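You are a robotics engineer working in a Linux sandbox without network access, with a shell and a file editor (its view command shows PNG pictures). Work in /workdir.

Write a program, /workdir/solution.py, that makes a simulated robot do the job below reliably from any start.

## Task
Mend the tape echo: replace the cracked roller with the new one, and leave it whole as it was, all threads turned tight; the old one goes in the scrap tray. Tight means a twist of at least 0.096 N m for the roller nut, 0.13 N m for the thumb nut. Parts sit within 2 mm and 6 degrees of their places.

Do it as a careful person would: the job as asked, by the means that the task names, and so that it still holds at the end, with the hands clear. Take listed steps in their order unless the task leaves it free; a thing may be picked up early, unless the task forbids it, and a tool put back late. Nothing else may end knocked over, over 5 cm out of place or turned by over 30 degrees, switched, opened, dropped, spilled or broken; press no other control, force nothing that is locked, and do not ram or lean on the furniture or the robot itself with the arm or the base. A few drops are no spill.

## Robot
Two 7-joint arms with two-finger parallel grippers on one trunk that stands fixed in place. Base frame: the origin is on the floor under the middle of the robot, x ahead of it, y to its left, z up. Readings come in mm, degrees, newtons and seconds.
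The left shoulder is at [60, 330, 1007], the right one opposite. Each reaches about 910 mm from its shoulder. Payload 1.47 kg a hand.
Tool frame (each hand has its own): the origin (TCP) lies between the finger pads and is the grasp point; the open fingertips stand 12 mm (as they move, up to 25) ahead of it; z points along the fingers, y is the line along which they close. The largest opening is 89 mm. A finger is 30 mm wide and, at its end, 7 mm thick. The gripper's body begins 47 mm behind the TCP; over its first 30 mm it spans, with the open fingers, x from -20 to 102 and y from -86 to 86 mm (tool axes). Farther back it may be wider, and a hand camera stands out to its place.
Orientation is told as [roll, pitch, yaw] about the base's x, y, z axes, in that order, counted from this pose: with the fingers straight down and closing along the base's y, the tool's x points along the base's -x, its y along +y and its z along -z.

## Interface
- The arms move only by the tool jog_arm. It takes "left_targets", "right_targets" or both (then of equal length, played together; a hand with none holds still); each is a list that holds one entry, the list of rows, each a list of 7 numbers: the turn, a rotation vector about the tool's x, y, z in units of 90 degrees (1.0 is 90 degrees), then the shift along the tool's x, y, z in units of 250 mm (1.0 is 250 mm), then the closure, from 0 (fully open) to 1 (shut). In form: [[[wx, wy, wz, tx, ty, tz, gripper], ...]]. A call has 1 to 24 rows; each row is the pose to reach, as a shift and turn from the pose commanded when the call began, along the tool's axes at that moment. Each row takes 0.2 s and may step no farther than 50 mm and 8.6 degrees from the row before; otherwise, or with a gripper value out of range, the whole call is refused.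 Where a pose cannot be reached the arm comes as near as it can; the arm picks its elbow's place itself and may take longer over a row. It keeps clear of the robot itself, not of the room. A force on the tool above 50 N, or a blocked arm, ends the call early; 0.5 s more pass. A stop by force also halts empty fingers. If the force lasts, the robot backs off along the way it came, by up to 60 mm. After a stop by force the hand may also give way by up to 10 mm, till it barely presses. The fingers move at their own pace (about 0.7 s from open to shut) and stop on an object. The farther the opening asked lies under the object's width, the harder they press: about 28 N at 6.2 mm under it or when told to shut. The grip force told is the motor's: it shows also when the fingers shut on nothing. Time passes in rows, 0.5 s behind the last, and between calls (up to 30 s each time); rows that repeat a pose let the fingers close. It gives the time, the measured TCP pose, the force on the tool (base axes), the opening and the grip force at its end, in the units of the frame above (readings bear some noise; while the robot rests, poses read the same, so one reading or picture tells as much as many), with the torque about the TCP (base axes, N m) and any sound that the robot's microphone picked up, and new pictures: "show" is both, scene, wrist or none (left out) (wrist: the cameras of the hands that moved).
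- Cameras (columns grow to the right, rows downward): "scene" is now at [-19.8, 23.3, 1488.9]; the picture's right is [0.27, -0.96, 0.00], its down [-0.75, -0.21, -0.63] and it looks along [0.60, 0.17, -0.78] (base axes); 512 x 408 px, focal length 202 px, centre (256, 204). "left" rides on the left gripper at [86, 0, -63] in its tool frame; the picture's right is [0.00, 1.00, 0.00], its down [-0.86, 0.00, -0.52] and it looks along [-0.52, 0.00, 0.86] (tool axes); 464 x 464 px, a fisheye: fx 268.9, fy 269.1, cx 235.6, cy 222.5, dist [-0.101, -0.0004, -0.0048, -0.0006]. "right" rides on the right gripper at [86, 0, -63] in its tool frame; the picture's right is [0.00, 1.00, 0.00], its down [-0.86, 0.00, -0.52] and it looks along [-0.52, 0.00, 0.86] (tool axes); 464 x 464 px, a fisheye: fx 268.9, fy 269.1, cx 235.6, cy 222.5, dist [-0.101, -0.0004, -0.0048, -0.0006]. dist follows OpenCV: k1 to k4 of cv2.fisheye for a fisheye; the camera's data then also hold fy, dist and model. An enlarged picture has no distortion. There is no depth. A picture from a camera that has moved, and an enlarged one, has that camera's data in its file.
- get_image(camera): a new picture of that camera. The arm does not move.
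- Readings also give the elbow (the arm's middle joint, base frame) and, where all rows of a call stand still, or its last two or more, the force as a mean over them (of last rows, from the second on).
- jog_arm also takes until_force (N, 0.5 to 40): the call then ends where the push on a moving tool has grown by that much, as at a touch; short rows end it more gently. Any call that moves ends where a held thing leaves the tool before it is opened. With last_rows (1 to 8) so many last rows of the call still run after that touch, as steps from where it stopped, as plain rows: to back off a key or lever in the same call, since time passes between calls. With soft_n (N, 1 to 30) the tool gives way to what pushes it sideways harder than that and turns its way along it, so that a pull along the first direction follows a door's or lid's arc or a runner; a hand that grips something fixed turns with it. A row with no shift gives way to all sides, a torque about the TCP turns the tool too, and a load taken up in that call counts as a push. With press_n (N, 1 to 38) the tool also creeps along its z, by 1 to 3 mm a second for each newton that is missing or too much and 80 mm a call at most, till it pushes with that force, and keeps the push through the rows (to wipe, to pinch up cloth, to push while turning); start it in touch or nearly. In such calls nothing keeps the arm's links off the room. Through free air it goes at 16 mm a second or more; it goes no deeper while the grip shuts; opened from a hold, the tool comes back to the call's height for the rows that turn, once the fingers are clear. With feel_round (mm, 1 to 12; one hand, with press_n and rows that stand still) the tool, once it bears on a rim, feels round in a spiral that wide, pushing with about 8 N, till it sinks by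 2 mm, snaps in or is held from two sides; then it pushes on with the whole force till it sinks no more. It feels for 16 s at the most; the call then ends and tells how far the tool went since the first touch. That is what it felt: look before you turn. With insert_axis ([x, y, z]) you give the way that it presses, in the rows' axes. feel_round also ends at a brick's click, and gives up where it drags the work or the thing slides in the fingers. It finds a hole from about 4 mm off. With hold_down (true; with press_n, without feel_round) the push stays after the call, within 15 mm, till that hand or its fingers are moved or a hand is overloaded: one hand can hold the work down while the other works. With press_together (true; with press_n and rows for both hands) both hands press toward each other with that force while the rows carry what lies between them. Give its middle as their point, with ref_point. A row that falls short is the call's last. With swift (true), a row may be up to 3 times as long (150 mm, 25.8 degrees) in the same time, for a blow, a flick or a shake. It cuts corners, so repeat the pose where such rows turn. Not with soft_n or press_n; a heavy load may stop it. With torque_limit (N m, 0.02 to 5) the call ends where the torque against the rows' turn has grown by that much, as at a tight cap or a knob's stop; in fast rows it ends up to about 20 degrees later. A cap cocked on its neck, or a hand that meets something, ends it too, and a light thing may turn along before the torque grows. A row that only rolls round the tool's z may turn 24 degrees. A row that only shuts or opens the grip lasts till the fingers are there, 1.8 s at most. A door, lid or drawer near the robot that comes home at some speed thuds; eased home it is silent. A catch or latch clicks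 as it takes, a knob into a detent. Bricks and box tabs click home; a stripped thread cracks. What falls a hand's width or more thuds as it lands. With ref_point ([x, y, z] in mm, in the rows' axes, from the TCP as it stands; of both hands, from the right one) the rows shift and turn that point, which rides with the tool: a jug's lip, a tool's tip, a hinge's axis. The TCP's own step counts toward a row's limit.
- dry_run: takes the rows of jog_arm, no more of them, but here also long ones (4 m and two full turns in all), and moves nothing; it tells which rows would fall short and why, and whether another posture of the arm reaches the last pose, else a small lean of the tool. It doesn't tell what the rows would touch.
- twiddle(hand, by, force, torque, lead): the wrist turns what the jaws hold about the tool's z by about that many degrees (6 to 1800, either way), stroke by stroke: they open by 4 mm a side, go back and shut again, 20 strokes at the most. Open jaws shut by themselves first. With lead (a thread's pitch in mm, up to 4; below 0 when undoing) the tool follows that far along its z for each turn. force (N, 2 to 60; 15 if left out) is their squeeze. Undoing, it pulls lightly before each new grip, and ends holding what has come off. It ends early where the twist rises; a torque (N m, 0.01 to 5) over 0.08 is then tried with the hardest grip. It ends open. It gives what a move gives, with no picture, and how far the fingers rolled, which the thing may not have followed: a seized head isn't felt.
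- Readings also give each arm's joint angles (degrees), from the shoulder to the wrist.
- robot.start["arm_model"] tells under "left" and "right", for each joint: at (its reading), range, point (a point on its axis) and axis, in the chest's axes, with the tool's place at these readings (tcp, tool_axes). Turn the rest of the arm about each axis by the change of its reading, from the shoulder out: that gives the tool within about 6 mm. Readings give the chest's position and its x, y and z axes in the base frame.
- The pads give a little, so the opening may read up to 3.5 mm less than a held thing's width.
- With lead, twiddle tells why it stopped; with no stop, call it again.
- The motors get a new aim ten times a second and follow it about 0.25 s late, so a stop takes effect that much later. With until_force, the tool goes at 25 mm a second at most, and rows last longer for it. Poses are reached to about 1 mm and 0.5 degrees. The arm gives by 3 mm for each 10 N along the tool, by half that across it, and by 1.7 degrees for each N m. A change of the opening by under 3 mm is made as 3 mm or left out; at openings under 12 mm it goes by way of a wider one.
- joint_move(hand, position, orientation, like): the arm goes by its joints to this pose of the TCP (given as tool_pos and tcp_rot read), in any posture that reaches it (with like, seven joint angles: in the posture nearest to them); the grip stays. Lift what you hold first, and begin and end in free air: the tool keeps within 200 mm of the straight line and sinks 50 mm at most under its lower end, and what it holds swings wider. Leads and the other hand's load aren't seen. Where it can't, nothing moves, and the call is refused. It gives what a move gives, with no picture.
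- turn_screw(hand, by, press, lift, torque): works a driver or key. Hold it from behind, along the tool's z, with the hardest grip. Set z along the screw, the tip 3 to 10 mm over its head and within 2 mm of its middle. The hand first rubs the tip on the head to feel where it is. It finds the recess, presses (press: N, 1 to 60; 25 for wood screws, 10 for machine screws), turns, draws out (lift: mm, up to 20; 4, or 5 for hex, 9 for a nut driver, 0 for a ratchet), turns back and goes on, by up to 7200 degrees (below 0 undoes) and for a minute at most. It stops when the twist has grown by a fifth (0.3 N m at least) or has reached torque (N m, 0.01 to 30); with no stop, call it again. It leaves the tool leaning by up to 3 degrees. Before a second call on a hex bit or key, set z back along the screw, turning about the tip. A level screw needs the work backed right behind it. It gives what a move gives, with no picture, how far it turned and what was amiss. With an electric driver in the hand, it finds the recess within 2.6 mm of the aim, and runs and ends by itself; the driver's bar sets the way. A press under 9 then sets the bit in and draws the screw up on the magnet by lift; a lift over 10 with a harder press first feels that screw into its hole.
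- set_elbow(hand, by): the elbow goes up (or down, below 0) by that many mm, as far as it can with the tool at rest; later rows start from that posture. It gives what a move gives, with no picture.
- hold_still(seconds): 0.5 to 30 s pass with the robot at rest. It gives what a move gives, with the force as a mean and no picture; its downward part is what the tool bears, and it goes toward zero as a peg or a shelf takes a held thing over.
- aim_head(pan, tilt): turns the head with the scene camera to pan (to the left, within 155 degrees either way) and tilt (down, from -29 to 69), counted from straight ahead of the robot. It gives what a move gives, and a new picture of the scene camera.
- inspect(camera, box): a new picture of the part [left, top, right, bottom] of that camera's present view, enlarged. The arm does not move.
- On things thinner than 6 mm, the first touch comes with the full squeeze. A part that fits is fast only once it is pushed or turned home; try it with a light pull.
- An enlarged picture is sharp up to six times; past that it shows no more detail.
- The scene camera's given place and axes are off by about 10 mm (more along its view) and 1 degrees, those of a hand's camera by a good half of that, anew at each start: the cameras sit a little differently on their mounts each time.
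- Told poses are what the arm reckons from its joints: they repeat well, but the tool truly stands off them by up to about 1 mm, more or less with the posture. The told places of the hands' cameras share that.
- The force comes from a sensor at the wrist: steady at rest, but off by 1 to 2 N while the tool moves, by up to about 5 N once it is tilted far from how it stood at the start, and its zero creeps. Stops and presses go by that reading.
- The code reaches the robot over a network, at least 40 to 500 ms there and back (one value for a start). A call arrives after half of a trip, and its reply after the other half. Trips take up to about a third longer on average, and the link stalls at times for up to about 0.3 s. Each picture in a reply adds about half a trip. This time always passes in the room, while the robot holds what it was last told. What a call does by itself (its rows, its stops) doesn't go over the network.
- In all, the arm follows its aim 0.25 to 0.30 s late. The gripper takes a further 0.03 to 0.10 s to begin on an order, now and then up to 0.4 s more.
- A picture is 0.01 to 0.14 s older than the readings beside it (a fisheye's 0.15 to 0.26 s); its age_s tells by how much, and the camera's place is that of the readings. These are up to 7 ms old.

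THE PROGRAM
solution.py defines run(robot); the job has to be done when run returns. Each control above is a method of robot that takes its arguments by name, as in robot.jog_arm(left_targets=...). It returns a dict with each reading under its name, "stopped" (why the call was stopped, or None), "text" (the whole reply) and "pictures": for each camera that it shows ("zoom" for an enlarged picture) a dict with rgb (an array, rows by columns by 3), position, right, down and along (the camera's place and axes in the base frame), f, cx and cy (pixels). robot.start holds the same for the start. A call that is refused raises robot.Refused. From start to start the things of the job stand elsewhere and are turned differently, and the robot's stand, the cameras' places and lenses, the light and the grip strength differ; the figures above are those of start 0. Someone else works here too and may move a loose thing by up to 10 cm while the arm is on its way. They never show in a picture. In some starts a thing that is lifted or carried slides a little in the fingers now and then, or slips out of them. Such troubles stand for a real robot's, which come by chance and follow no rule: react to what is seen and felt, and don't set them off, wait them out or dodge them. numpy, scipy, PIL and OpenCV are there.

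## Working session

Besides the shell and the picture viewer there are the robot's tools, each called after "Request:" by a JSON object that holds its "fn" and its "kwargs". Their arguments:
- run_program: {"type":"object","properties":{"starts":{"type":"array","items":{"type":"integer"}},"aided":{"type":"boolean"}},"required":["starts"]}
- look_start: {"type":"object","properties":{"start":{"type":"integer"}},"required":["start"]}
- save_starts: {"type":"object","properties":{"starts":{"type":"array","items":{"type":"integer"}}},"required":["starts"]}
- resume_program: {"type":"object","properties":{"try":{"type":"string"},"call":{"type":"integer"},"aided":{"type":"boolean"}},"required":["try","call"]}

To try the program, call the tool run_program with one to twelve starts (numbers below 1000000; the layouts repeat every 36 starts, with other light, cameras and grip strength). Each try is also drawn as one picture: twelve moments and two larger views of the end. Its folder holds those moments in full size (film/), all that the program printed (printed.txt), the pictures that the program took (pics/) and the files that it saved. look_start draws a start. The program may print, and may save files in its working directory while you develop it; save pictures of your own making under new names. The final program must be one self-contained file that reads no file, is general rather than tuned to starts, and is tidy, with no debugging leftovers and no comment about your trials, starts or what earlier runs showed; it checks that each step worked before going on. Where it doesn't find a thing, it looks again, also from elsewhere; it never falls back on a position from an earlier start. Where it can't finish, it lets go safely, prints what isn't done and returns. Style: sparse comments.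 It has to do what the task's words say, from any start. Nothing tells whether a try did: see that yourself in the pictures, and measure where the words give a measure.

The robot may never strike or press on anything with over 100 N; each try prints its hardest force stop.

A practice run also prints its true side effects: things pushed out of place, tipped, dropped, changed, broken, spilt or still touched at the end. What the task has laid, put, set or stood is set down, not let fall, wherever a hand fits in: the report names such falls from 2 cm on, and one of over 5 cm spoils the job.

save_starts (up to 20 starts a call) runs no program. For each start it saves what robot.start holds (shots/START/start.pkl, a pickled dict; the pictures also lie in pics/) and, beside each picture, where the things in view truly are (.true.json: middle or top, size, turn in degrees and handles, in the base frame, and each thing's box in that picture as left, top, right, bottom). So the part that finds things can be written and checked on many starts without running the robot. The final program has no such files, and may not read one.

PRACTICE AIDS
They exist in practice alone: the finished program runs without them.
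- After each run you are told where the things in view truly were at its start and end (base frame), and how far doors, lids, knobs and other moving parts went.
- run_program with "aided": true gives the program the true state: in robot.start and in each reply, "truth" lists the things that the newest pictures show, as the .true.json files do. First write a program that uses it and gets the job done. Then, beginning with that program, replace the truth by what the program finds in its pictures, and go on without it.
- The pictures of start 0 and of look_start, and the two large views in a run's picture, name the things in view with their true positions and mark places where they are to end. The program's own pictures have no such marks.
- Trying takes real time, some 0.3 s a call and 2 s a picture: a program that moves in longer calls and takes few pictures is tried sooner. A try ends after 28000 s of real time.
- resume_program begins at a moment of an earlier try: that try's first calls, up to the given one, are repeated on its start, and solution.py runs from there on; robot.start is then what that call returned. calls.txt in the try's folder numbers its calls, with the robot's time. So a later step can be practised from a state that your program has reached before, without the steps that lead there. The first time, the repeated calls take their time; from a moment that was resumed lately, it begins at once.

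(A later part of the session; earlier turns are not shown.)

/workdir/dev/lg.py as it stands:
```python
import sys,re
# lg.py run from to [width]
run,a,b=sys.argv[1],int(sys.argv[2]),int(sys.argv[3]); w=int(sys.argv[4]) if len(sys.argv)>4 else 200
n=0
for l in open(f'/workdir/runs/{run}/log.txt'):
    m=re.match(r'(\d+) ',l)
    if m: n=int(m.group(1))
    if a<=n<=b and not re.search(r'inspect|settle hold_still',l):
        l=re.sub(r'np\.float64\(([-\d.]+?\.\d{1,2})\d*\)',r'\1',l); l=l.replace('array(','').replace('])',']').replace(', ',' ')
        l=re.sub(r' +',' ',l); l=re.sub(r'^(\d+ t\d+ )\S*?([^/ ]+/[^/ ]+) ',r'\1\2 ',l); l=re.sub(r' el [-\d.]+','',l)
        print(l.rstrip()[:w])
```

Request:
{"fn": "run_program", "kwargs": {"starts": [82,83,84,85,86,87,88,89,90,91,108,109], "aided": true}}

```text
start 82: the program ran to its end; ended at 828 s after 294 calls; force stops 0; side effects: none; picture: runs/026_start82/film.png
truly, at the start (base frame, mm): new roller middle [650.0, -259.0, 747.0], turned -112.0 degrees; head cover middle [690.0, -70.0, 831.0], turned -90.0 degrees; thumb nut middle [690.0, 5.0, 845.0], turned -90.0 degrees; thumb nut middle [690.0, -145.0, 845.0], turned -90.0 degrees; echo scrap top [705.0, 210.0, 744.0], turned -90.0 degrees; scrap tray middle [705.0, 210.0, 752.0], turned -90.0 degrees
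truly, at the end (base frame, mm): 
DRAG 223 rim left thumb nut (array([-99., 205.,  11.]), 90) -> (array([-58., 276.,  11.]), 90)
GAVE UP 293 cover landed None
calls 294 sim 828.3 real 1194

start 83: the program ran to its end; ended at 912 s after 360 calls; force stops 0; side effects: none; picture: runs/026_start83/film.png
truly, at the start (base frame, mm): new roller middle [529.0, -166.0, 747.0], turned 8.0 degrees; head cover middle [640.0, 80.0, 831.0], turned -90.0 degrees; thumb nut middle [640.0, 155.0, 845.0], turned -90.0 degrees; thumb nut middle [640.0, 5.0, 845.0], turned -90.0 degrees; cracked roller middle [640.0, 55.0, 807.0], turned -90.0 degrees; echo scrap top [655.0, 360.0, 744.0], turned -90.0 degrees; scrap tray middle [655.0, 360.0, 752.0], turned -90.0 degrees; tape echo middle [679.0, 80.0, 793.0], turned -90.0 degrees
truly, at the end (base frame, mm): new roller middle [529.0, -166.0, 747.0], turned 8.0 degrees; spacer collar middle [640.0, 55.0, 818.0], turned -90.0 degrees; head cover middle [546.0, 78.0, 768.0], turned -90.0 degrees; roller nut middle [640.0, 55.0, 827.0], turned -90.0 degrees; thumb nut middle [545.0, 289.0, 746.0], turned -23.0 degrees; thumb nut middle [613.0, -159.0, 746.0], turned -90.0 degrees; cracked roller middle [640.0, 55.0, 807.0], turned -90.0 degrees; echo scrap top [655.0, 360.0, 744.0], turned -90.0 degrees; scrap tray middle [655.0, 360.0, 752.0], turned -90.0 degrees; tape echo middle [680.0, 80.0, 793.0], turned -90.0 degrees
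DRAG 207 rim right thumb nut (array([ -21., -231.,   11.]), 90) -> (array([ -20., -239.,   11.]), 90)
GAVE UP 359 cover landed (array([-94.,  -2.,  28.]), 123)
calls 360 sim 912.1 real 1306

start 84: the program ran to its end; ended at 785 s after 294 calls; force stops 0; side effects: none; picture: runs/026_start84/film.png
truly, at the start (base frame, mm): new roller middle [641.0, -292.0, 747.0], turned 70.0 degrees; head cover middle [640.0, -70.0, 831.0], turned -90.0 degrees; thumb nut middle [640.0, 5.0, 845.0], turned -90.0 degrees; thumb nut middle [640.0, -145.0, 845.0], turned -90.0 degrees; echo scrap top [655.0, 210.0, 744.0], turned -90.0 degrees; scrap tray middle [655.0, 210.0, 752.0], turned -90.0 degrees
truly, at the end (base frame, mm): new roller middle [641.0, -292.0, 747.0], turned 70.0 degrees; spacer collar middle [640.0, -95.0, 818.0], turned -90.0 degrees; head cover middle [515.0, -174.0, 747.0], turned -77.0 degrees; roller nut middle [640.0, -95.0, 827.0], turned -90.0 degrees; thumb nut middle [544.0, 134.0, 746.0], turned 75.0 degrees; thumb nut middle [551.0, -310.0, 746.0], turned -167.0 degrees; cracked roller middle [640.0, -95.0, 807.0], turned -90.0 degrees; echo scrap top [655.0, 210.0, 744.0], turned -90.0 degrees; scrap tray middle [655.0, 210.0, 752.0], turned -90.0 degrees; tape echo middle [679.0, -70.0, 793.0], turned -90.0 degrees
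DRAG 200 deck right thumb nut (array([-37.,   0.,  62.]), 0) -> (array([-45.,  19.,  62.]), 0)
GAVE UP 293 cover landed (array([-125., -104.,    7.]), 180)
calls 294 sim 784.5 real 1189

start 85: the program ran to its end; ended at 751 s after 259 calls; force stops 1, the hardest at 50 N; side effects: none; picture: runs/026_start85/film.png
truly, at the start (base frame, mm): new roller middle [641.0, -235.0, 747.0], turned 68.0 degrees; head cover middle [690.0, 30.0, 831.0], turned -90.0 degrees; thumb nut middle [690.0, 105.0, 845.0], turned -90.0 degrees; thumb nut middle [690.0, -45.0, 845.0], turned -90.0 degrees; echo scrap top [705.0, 310.0, 744.0], turned -90.0 degrees
truly, at the end (base frame, mm): new roller middle [641.0, -235.0, 747.0], turned 68.0 degrees; spacer collar middle [690.0, 5.0, 818.0], turned -90.0 degrees; head cover middle [604.0, 490.0, 747.0], turned -90.0 degrees; roller nut middle [690.0, 5.0, 827.0], turned -90.0 degrees; thumb nut middle [594.0, 240.0, 746.0], turned -22.0 degrees; thumb nut middle [652.0, 30.0, 802.0], turned 24.0 degrees; cracked roller middle [690.0, 5.0, 807.0], turned -90.0 degrees; echo scrap top [705.0, 310.0, 744.0], turned -90.0 degrees; tape echo middle [730.0, 30.0, 793.0], turned -90.0 degrees; scrap tray middle [705.0, 310.0, 752.0], turned -90.0 degrees; leaflet middle [1051.0, -47.0, 873.0], turned -105.0 degrees
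drag trouble 198 the right hand did not get where it should (out of reach)
calls 259 sim 751.1 real 1073

start 86: the program ran to its end; ended at 1825 s after 708 calls; force stops 0; side effects: echo cover on the floor; picture: runs/026_start86/film.png
truly, at the start (base frame, mm): new roller middle [554.0, -268.0, 747.0], turned -137.0 degrees; head cover middle [640.0, 80.0, 831.0], turned -90.0 degrees; thumb nut middle [640.0, 155.0, 845.0], turned -90.0 degrees; thumb nut middle [640.0, 5.0, 845.0], turned -90.0 degrees; echo scrap top [655.0, 360.0, 744.0], turned -90.0 degrees; scrap tray middle [655.0, 360.0, 752.0], turned -90.0 degrees; tape echo middle [679.0, 80.0, 793.0], turned -90.0 degrees
truly, at the end (base frame, mm): new roller middle [554.0, -268.0, 747.0], turned -137.0 degrees; head cover middle [363.0, 86.0, 7.0], turned -99.0 degrees; roller nut middle [640.0, 55.0, 827.0], turned -90.0 degrees; thumb nut middle [523.0, 293.0, 746.0], turned 150.0 degrees; thumb nut middle [549.0, -136.0, 746.0], turned 114.0 degrees; cracked roller middle [640.0, 55.0, 807.0], turned -90.0 degrees; echo scrap top [655.0, 360.0, 744.0], turned -90.0 degrees; scrap tray middle [655.0, 360.0, 752.0], turned -90.0 degrees; tape echo middle [679.0, 80.0, 793.0], turned -90.0 degrees
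DRAG 166 flat left thumb nut (array([-94., 205.,   6.]), 0) -> (array([-116.,  213.,    6.]), 0)
GAVE UP 706 the head cover is nowhere to be seen
calls 708 sim 1825.3 real 2419

start 87: the program ran to its end; ended at 1757 s after 727 calls; force stops 0; side effects: echo cover on the floor; picture: runs/026_start87/film.png
truly, at the start (base frame, mm): new roller middle [780.0, -181.0, 747.0], turned -141.0 degrees; head cover middle [640.0, 80.0, 831.0], turned -90.0 degrees; thumb nut middle [640.0, 155.0, 845.0], turned -90.0 degrees; thumb nut middle [640.0, 5.0, 845.0], turned -90.0 degrees; echo scrap top [655.0, 360.0, 744.0], turned -90.0 degrees; tape echo middle [679.0, 80.0, 793.0], turned -90.0 degrees
truly, at the end (base frame, mm): new roller middle [780.0, -181.0, 747.0], turned -141.0 degrees; spacer collar middle [640.0, 55.0, 818.0], turned -90.0 degrees; head cover middle [472.0, 383.0, 7.0], turned -140.0 degrees; roller nut middle [640.0, 55.0, 827.0], turned -90.0 degrees; thumb nut middle [525.0, 292.0, 746.0], turned -14.0 degrees; thumb nut middle [550.0, -140.0, 746.0], turned 127.0 degrees; cracked roller middle [640.0, 55.0, 807.0], turned -90.0 degrees; echo scrap top [655.0, 360.0, 744.0], turned -90.0 degrees; scrap tray middle [655.0, 360.0, 752.0], turned -90.0 degrees; tape echo middle [680.0, 80.0, 793.0], turned -90.0 degrees
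DRAG 165 flat left thumb nut (array([-94., 205.,   6.]), 0) -> (array([-113.,  213.,    6.]), 0)
GAVE UP 725 the head cover is nowhere to be seen
calls 727 sim 1756.8 real 2476

start 88: the program ran to its end; ended at 813 s after 251 calls; force stops 0; side effects: none; picture: runs/026_start88/film.png
truly, at the start (base frame, mm): new roller middle [566.0, -172.0, 747.0], turned -101.0 degrees; head cover middle [640.0, 30.0, 831.0], turned -90.0 degrees; thumb nut middle [640.0, 105.0, 845.0], turned -90.0 degrees; thumb nut middle [640.0, -45.0, 845.0], turned -90.0 degrees; echo scrap top [655.0, 310.0, 744.0], turned -90.0 degrees; scrap tray middle [655.0, 310.0, 752.0], turned -90.0 degrees; tape echo middle [679.0, 30.0, 793.0], turned -90.0 degrees
truly, at the end (base frame, mm): 
DRAG 210 rim left thumb nut (array([-98., 203.,  11.]), 90) -> None
GAVE UP 250 cover landed None
calls 251 sim 812.8 real 1168

start 89: the program ran to its end; ended at 891 s after 364 calls; force stops 0; side effects: none; picture: runs/026_start89/film.png
truly, at the start (base frame, mm): new roller middle [655.0, -313.0, 747.0], turned 108.0 degrees; head cover middle [640.0, -70.0, 831.0], turned -90.0 degrees; thumb nut middle [640.0, 5.0, 845.0], turned -90.0 degrees; thumb nut middle [640.0, -145.0, 845.0], turned -90.0 degrees; echo scrap top [655.0, 210.0, 744.0], turned -90.0 degrees; scrap tray middle [655.0, 210.0, 752.0], turned -90.0 degrees; tape echo middle [679.0, -70.0, 793.0], turned -90.0 degrees
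truly, at the end (base frame, mm): new roller middle [655.0, -313.0, 747.0], turned 108.0 degrees; spacer collar middle [640.0, -95.0, 818.0], turned -90.0 degrees; head cover middle [512.0, -157.0, 754.0], turned -76.0 degrees; roller nut middle [640.0, -95.0, 827.0], turned -90.0 degrees; thumb nut middle [598.0, 121.0, 746.0], turned 145.0 degrees; thumb nut middle [520.0, -253.0, 746.0], turned -140.0 degrees; cracked roller middle [640.0, -95.0, 807.0], turned -90.0 degrees; echo scrap top [655.0, 210.0, 744.0], turned -90.0 degrees; scrap tray middle [655.0, 210.0, 752.0], turned -90.0 degrees; tape echo middle [679.0, -70.0, 793.0], turned -90.0 degrees
drag trouble 205 the right thumb nut is no longer where it was
GAVE UP 363 cover landed (array([-128.,  -87.,   14.]), 176)
calls 364 sim 890.9 real 1312

start 90: the program ran to its end; ended at 682 s after 240 calls; force stops 0; side effects: none; picture: runs/026_start90/film.png
truly, at the start (base frame, mm): new roller middle [683.0, -259.0, 747.0], turned -152.0 degrees; head cover middle [690.0, -20.0, 831.0], turned -90.0 degrees; thumb nut middle [690.0, 55.0, 845.0], turned -90.0 degrees; thumb nut middle [690.0, -95.0, 845.0], turned -90.0 degrees; echo scrap top [705.0, 260.0, 744.0], turned -90.0 degrees
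truly, at the end (base frame, mm): new roller middle [683.0, -259.0, 747.0], turned -152.0 degrees; spacer collar middle [690.0, -45.0, 818.0], turned -90.0 degrees; head cover middle [564.0, -142.0, 747.0], turned -95.0 degrees; roller nut middle [690.0, -45.0, 827.0], turned -90.0 degrees; thumb nut middle [595.0, 190.0, 746.0], turned -28.0 degrees; thumb nut middle [598.0, -220.0, 746.0], turned -132.0 degrees; cracked roller middle [690.0, -45.0, 807.0], turned -90.0 degrees; echo scrap top [705.0, 260.0, 744.0], turned -90.0 degrees; scrap tray middle [705.0, 260.0, 752.0], turned -90.0 degrees; tape echo middle [730.0, -20.0, 793.0], turned -90.0 degrees
drag trouble 205 the right thumb nut is no longer where it was
GAVE UP 238 cover landed (array([-126., -122.,    7.]), 180)
calls 240 sim 681.9 real 1014

start 91: the program ran to its end; ended at 949 s after 371 calls; force stops 0; side effects: none; picture: runs/026_start91/film.png
truly, at the start (base frame, mm): new roller middle [761.0, -434.0, 747.0], turned 49.0 degrees; head cover middle [640.0, -120.0, 831.0], turned -90.0 degrees; thumb nut middle [640.0, -45.0, 845.0], turned -90.0 degrees; thumb nut middle [640.0, -195.0, 845.0], turned -90.0 degrees; echo scrap top [655.0, 160.0, 744.0], turned -90.0 degrees; scrap tray middle [655.0, 160.0, 752.0], turned -90.0 degrees
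truly, at the end (base frame, mm): new roller middle [761.0, -434.0, 747.0], turned 49.0 degrees; spacer collar middle [640.0, -145.0, 818.0], turned -90.0 degrees; head cover middle [522.0, -229.0, 747.0], turned -87.0 degrees; roller nut middle [640.0, -145.0, 827.0], turned -90.0 degrees; thumb nut middle [546.0, 91.0, 746.0], turned -128.0 degrees; thumb nut middle [656.0, -350.0, 746.0], turned 148.0 degrees; cracked roller middle [640.0, -145.0, 807.0], turned -90.0 degrees; echo scrap top [655.0, 160.0, 744.0], turned -90.0 degrees; scrap tray middle [655.0, 160.0, 752.0], turned -90.0 degrees; tape echo middle [679.0, -120.0, 793.0], turned -90.0 degrees
DRAG 228 deck right thumb nut (array([-37.,  -0.,  63.]), 0) -> (array([-46.,  22.,  63.]), 0)
GAVE UP 370 cover landed (array([-117., -110.,    8.]), 180)
calls 371 sim 948.4 real 1359

start 108: the program ran to its end; ended at 739 s after 261 calls; force stops 0; side effects: none; picture: runs/026_start108/film.png
truly, at the start (base frame, mm): new roller middle [567.0, -128.0, 747.0], turned 37.0 degrees; head cover middle [640.0, 80.0, 831.0], turned -90.0 degrees; thumb nut middle [640.0, 155.0, 845.0], turned -90.0 degrees; thumb nut middle [640.0, 5.0, 845.0], turned -90.0 degrees; echo scrap top [655.0, 360.0, 744.0], turned -90.0 degrees
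truly, at the end (base frame, mm): new roller middle [567.0, -128.0, 747.0], turned 37.0 degrees; spacer collar middle [640.0, 55.0, 818.0], turned -90.0 degrees; head cover middle [546.0, 430.0, 747.0], turned -90.0 degrees; roller nut middle [640.0, 55.0, 827.0], turned -90.0 degrees; thumb nut middle [559.0, 286.0, 746.0], turned 18.0 degrees; thumb nut middle [603.0, 81.0, 802.0], turned 110.0 degrees; cracked roller middle [640.0, 55.0, 807.0], turned -90.0 degrees; echo scrap top [655.0, 360.0, 744.0], turned -90.0 degrees; tape echo middle [679.0, 80.0, 793.0], turned -90.0 degrees; scrap tray middle [655.0, 360.0, 752.0], turned -90.0 degrees; leaflet middle [977.0, 134.0, 873.0], turned -70.0 degrees
drag trouble 200 the right hand did not get where it should (out of reach)
calls 261 sim 739.4 real 1111

start 109: the program ran to its end; ended at 1001 s after 389 calls; force stops 0; side effects: none; picture: runs/026_start109/film.png
truly, at the start (base frame, mm): new roller middle [634.0, -318.0, 747.0], turned -104.0 degrees; head cover middle [640.0, -70.0, 831.0], turned -90.0 degrees; thumb nut middle [640.0, 5.0, 845.0], turned -90.0 degrees; thumb nut middle [640.0, -145.0, 845.0], turned -90.0 degrees; echo scrap top [655.0, 210.0, 744.0], turned -90.0 degrees; scrap tray middle [655.0, 210.0, 752.0], turned -90.0 degrees; tape echo middle [679.0, -70.0, 793.0], turned -90.0 degrees
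truly, at the end (base frame, mm): new roller middle [634.0, -318.0, 747.0], turned -104.0 degrees; spacer collar middle [640.0, -95.0, 818.0], turned -90.0 degrees; head cover middle [507.0, -255.0, 753.0], turned -87.0 degrees; roller nut middle [640.0, -95.0, 827.0], turned -90.0 degrees; thumb nut middle [523.0, 148.0, 746.0], turned 76.0 degrees; thumb nut middle [548.0, -286.0, 746.0], turned 17.0 degrees; cracked roller middle [640.0, -95.0, 807.0], turned -90.0 degrees; echo scrap top [655.0, 210.0, 744.0], turned -90.0 degrees; scrap tray middle [655.0, 210.0, 752.0], turned -90.0 degrees; tape echo middle [680.0, -70.0, 793.0], turned -90.0 degrees
DRAG 170 flat left thumb nut (array([-95., 211.,   6.]), 0) -> (array([-117.,  219.,    6.]), 0)
GAVE UP 388 cover landed (array([-133., -184.,   13.]), 167)
calls 389 sim 1001.0 real 1401
```

```bash
cd /workdir; for f in runs/026_start*/log.txt; do grep -h "^DROP head\|^LANDED" $f | sed 's/array//; s/DROP head cover//' | tr '\n' ' ' | sed 's/ \[\([^]]*\)\] LANDED/\n[\1] ->/g'; echo; done | grep -e '->' | cut -c1-70; for s in 85 108; do python3 dev/lg.py 026_start$s 186 201 170 | grep -v "^ sight\|find_lie"; echo; done
```

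```text
[ -61. -390.   34.] -> (([ -61., -409.,    7.]), 0) 
[-49. -71. 123.] -> (([-61., -92.,  57.]), 23) 
[ -49. -171.   75.] -> (([ -47., -193.,   42.]), 24) 
[ -58. -310.   34.] -> (([ -56., -329.,    7.]), 0) 
[ -49. -151.   83.] -> (([-133., -184.,   13.]), 167) 
[-49. -88. 123.] -> None 
[-63. 317.  44.] -> (([-68., 336.,   7.]), 0) 
[-79. 471.  34.] -> (([-75., 470.,   7.]), 0) 
[-38.   1. 126.] -> (([-94.,  -2.,  28.]), 123) 
[  36. -390.   34.] -> (([  35., -390.,    7.]), 0) 
[ -49. -110.  123.] -> (([-125., -104.,    7.]), 180) 
[-40.   0. 126.] -> (([-49.,  14.,  63.]), 0) 
[-72. 366.  44.] -> (([-74., 391.,   7.]), 0) 
[ -0.   0. 126.] -> (([ 0., -0., 91.]), 0) 
[-82. 466.  34.] -> (([-83., 466.,   7.]), 0) 
[-79. 427.  35.] -> (([-83., 446.,   7.]), 0) 
[-49.  31. 122.] -> (([-277.,    7., -733.]), 0) 
[-20.   1. 126.] -> (([-0., -0., 91.]), 0) 
[-70. 375.  44.] -> (([-70., 396.,   7.]), 0) 
[-19.   1. 126.] -> (([-37.,  -1.,  72.]), 21) 
[-83. 470.   7.] -> (([-82., 469.,   7.]), 0) 
[-53. 222.  75.] -> (([-169.,  302., -733.]), 0) 
[-69. 343.  44.] -> None 
[ -49. -164.   75.] -> (([ -49., -185.,   43.]), 27) 
[ -49. -171.   75.] -> (([ -48., -169.,   48.]), 28) 
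[-49. -91. 123.] -> (([-128.,  -87.,   14.]), 176) 
[ -49. -108.  123.] -> (([-126., -122.,    7.]), 180) 
[ -57. -264.   75.] -> (([ -53., -280.,    8.]), 0) 
[-20.  -0. 126.] -> (([ 1., -0., 92.]), 0) 
[ -49. -110.  123.] -> (([-117., -110.,    8.]), 180) 
186 t666 rest/go r p [583.2 -158.0 952.0] [0.2 0.1 -136.1] F [0.1 -0.4 -0.5] Mz -0.02 op 32.9 0.0 j7 -24.9
187 t669 rest/go r p [519.2 -329.9 1006.2] [0.4 0.0 -40.2] F [0.8 -0.2 -0.6] Mz -0.01 op 32.9 0.1 j7 -140.0
188 t671 peer/fingers l p [519.4 330.2 1007.5] [0.1 0.1 40.0] F [0.1 -0.1 0.8] Mz -0.01 op 88.5 0.1 j7 -140.1
189 t674 over/go l p [678.0 44.6 965.0] [0.3 -0.2 29.9] F [-0.1 -0.3 1.1] Mz -0.01 op 88.5 0.0 j7 -122.2
193 t677 approach/fingers l p [678.0 44.6 964.7] [0.2 -0.2 29.9] F [-0.1 -0.1 0.6] Mz -0.02 op 32.5 0.0 j7 -122.2
194 t680 over/go l p [652.5 30.1 893.7] [0.2 0.1 -10.0] F [0.1 -0.1 0.9] Mz 0.0 op 32.5 0.1 j7 -156.4
 == search ['right thumb nut'] None
197 t682 approach/fingers r p [519.5 -330.0 1006.3] [0.4 0.0 -40.3] F [0.5 -0.1 -0.6] Mz -0.01 op 32.9 0.2 j7 -139.9
198 t686 over/go r p [629.9 -57.9 919.9] [2.0 -1.3 -0.5] F [-8.6 -21.8 7.1] Mz 0.48 op 30.4 0.0 j7 -150.4
 > right hand out of reach approached as far as the arm can: row 12 (row 12: the arm would meet the other arm; short by 26.0 mm and 3.0 degrees)
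199 t687 approach/fingers l p [660.5 50.3 885.8] [-1.4 1.0 -8.8] F [9.2 21.4 -7.2] Mz -0.15 op 32.5 0.0 j7 -158.2
200 t688 over/go l p [660.5 50.3 885.8] [-1.4 1.0 -8.8] F [9.1 21.4 -7.2] Mz -0.15 op 32.5 0.0 j7 -158.2
!! Trouble: the left hand did not get where it should (out of reach).
201 t689 rise/go l p [660.5 50.3 885.8] [-1.4 1.0 -8.8] F [9.1 21.4 -7.2] Mz -0.15 op 32.5 0.1 j7 -158.2
 > left hand out of reach approached as far as the arm can: row 1 (row 1: the arm would meet the other arm; short by 7.0 mm and 2.0 degrees)

186 t658 release/go r p [601.6 79.7 858.3] [0.0 -0.1 -9.9] F [0.3 -0.2 -0.5] Mz 0.01 op 32.9 0.2 j7 -129.5
187 t659 rise/go r p [601.9 80.4 892.7] [0.0 -0.1 -9.9] F [-0.2 -0.2 -0.8] Mz 0.01 op 32.9 0.0 j7 -129.6
188 t662 rest/go r p [520.8 -329.1 1006.9] [0.2 0.1 -39.9] F [0.3 0.0 -0.4] Mz 0.01 op 32.9 0.2 j7 -140.0
189 t664 peer/fingers l p [519.9 330.3 1006.7] [0.0 -0.1 39.9] F [-0.3 0.0 -0.6] Mz 0.0 op 88.4 0.0 j7 -140.8
190 t666 over/go l p [628.8 95.6 964.2] [0.2 -0.4 30.0] F [-0.1 -0.2 -0.8] Mz 0.02 op 88.4 0.1 j7 -120.2
194 t669 approach/fingers l p [628.6 95.7 964.4] [0.1 -0.4 30.0] F [-0.3 0.0 -0.4] Mz 0.0 op 33.7 0.1 j7 -120.3
195 t671 over/go l p [602.2 80.4 892.7] [0.2 0.0 -9.8] F [-0.3 0.1 -0.1] Mz 0.0 op 33.7 0.0 j7 -154.1
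196 t672 over/straighten l {'by': 150} p [602.3 80.7 892.8] [0.2 0.0 -9.7] F [0.0 -0.3 -0.5] Mz 0.0 op 33.7 0.1 j7 -158.9
 > left hand out of reach approached as far as the arm can: row 1
 == search ['right thumb nut'] None
199 t676 approach/fingers r p [519.7 -330.4 1006.5] [0.2 0.1 -39.9] F [-0.1 -0.1 0.0] Mz 0.01 op 32.9 0.1 j7 -140.1
200 t679 over/go r p [592.9 -9.5 917.7] [2.0 -0.7 0.2] F [-5.2 -23.1 7.5] Mz 0.25 op 30.3 0.0 j7 -146.7
 > right hand out of reach approached as far as the arm can: row 13 (row 13: the arm would meet the other arm; short by 24.0 mm and 3.0 degrees)
201 t680 approach/fingers l p [608.7 101.3 885.8] [-1.9 0.3 -8.5] F [5.0 22.6 -7.8] Mz 0.01 op 33.7 0.1 j7 -161.6
```

```bash
cd /workdir; wc -l src/*.py
```

```text
   11 src/00_head.py
  114 src/05_parts.py
  124 src/10_view.py
  103 src/20_find.py
   63 src/25_askew.py
  218 src/30_hand.py
  342 src/40_bench.py
  456 src/50_job.py
 1431 total
```

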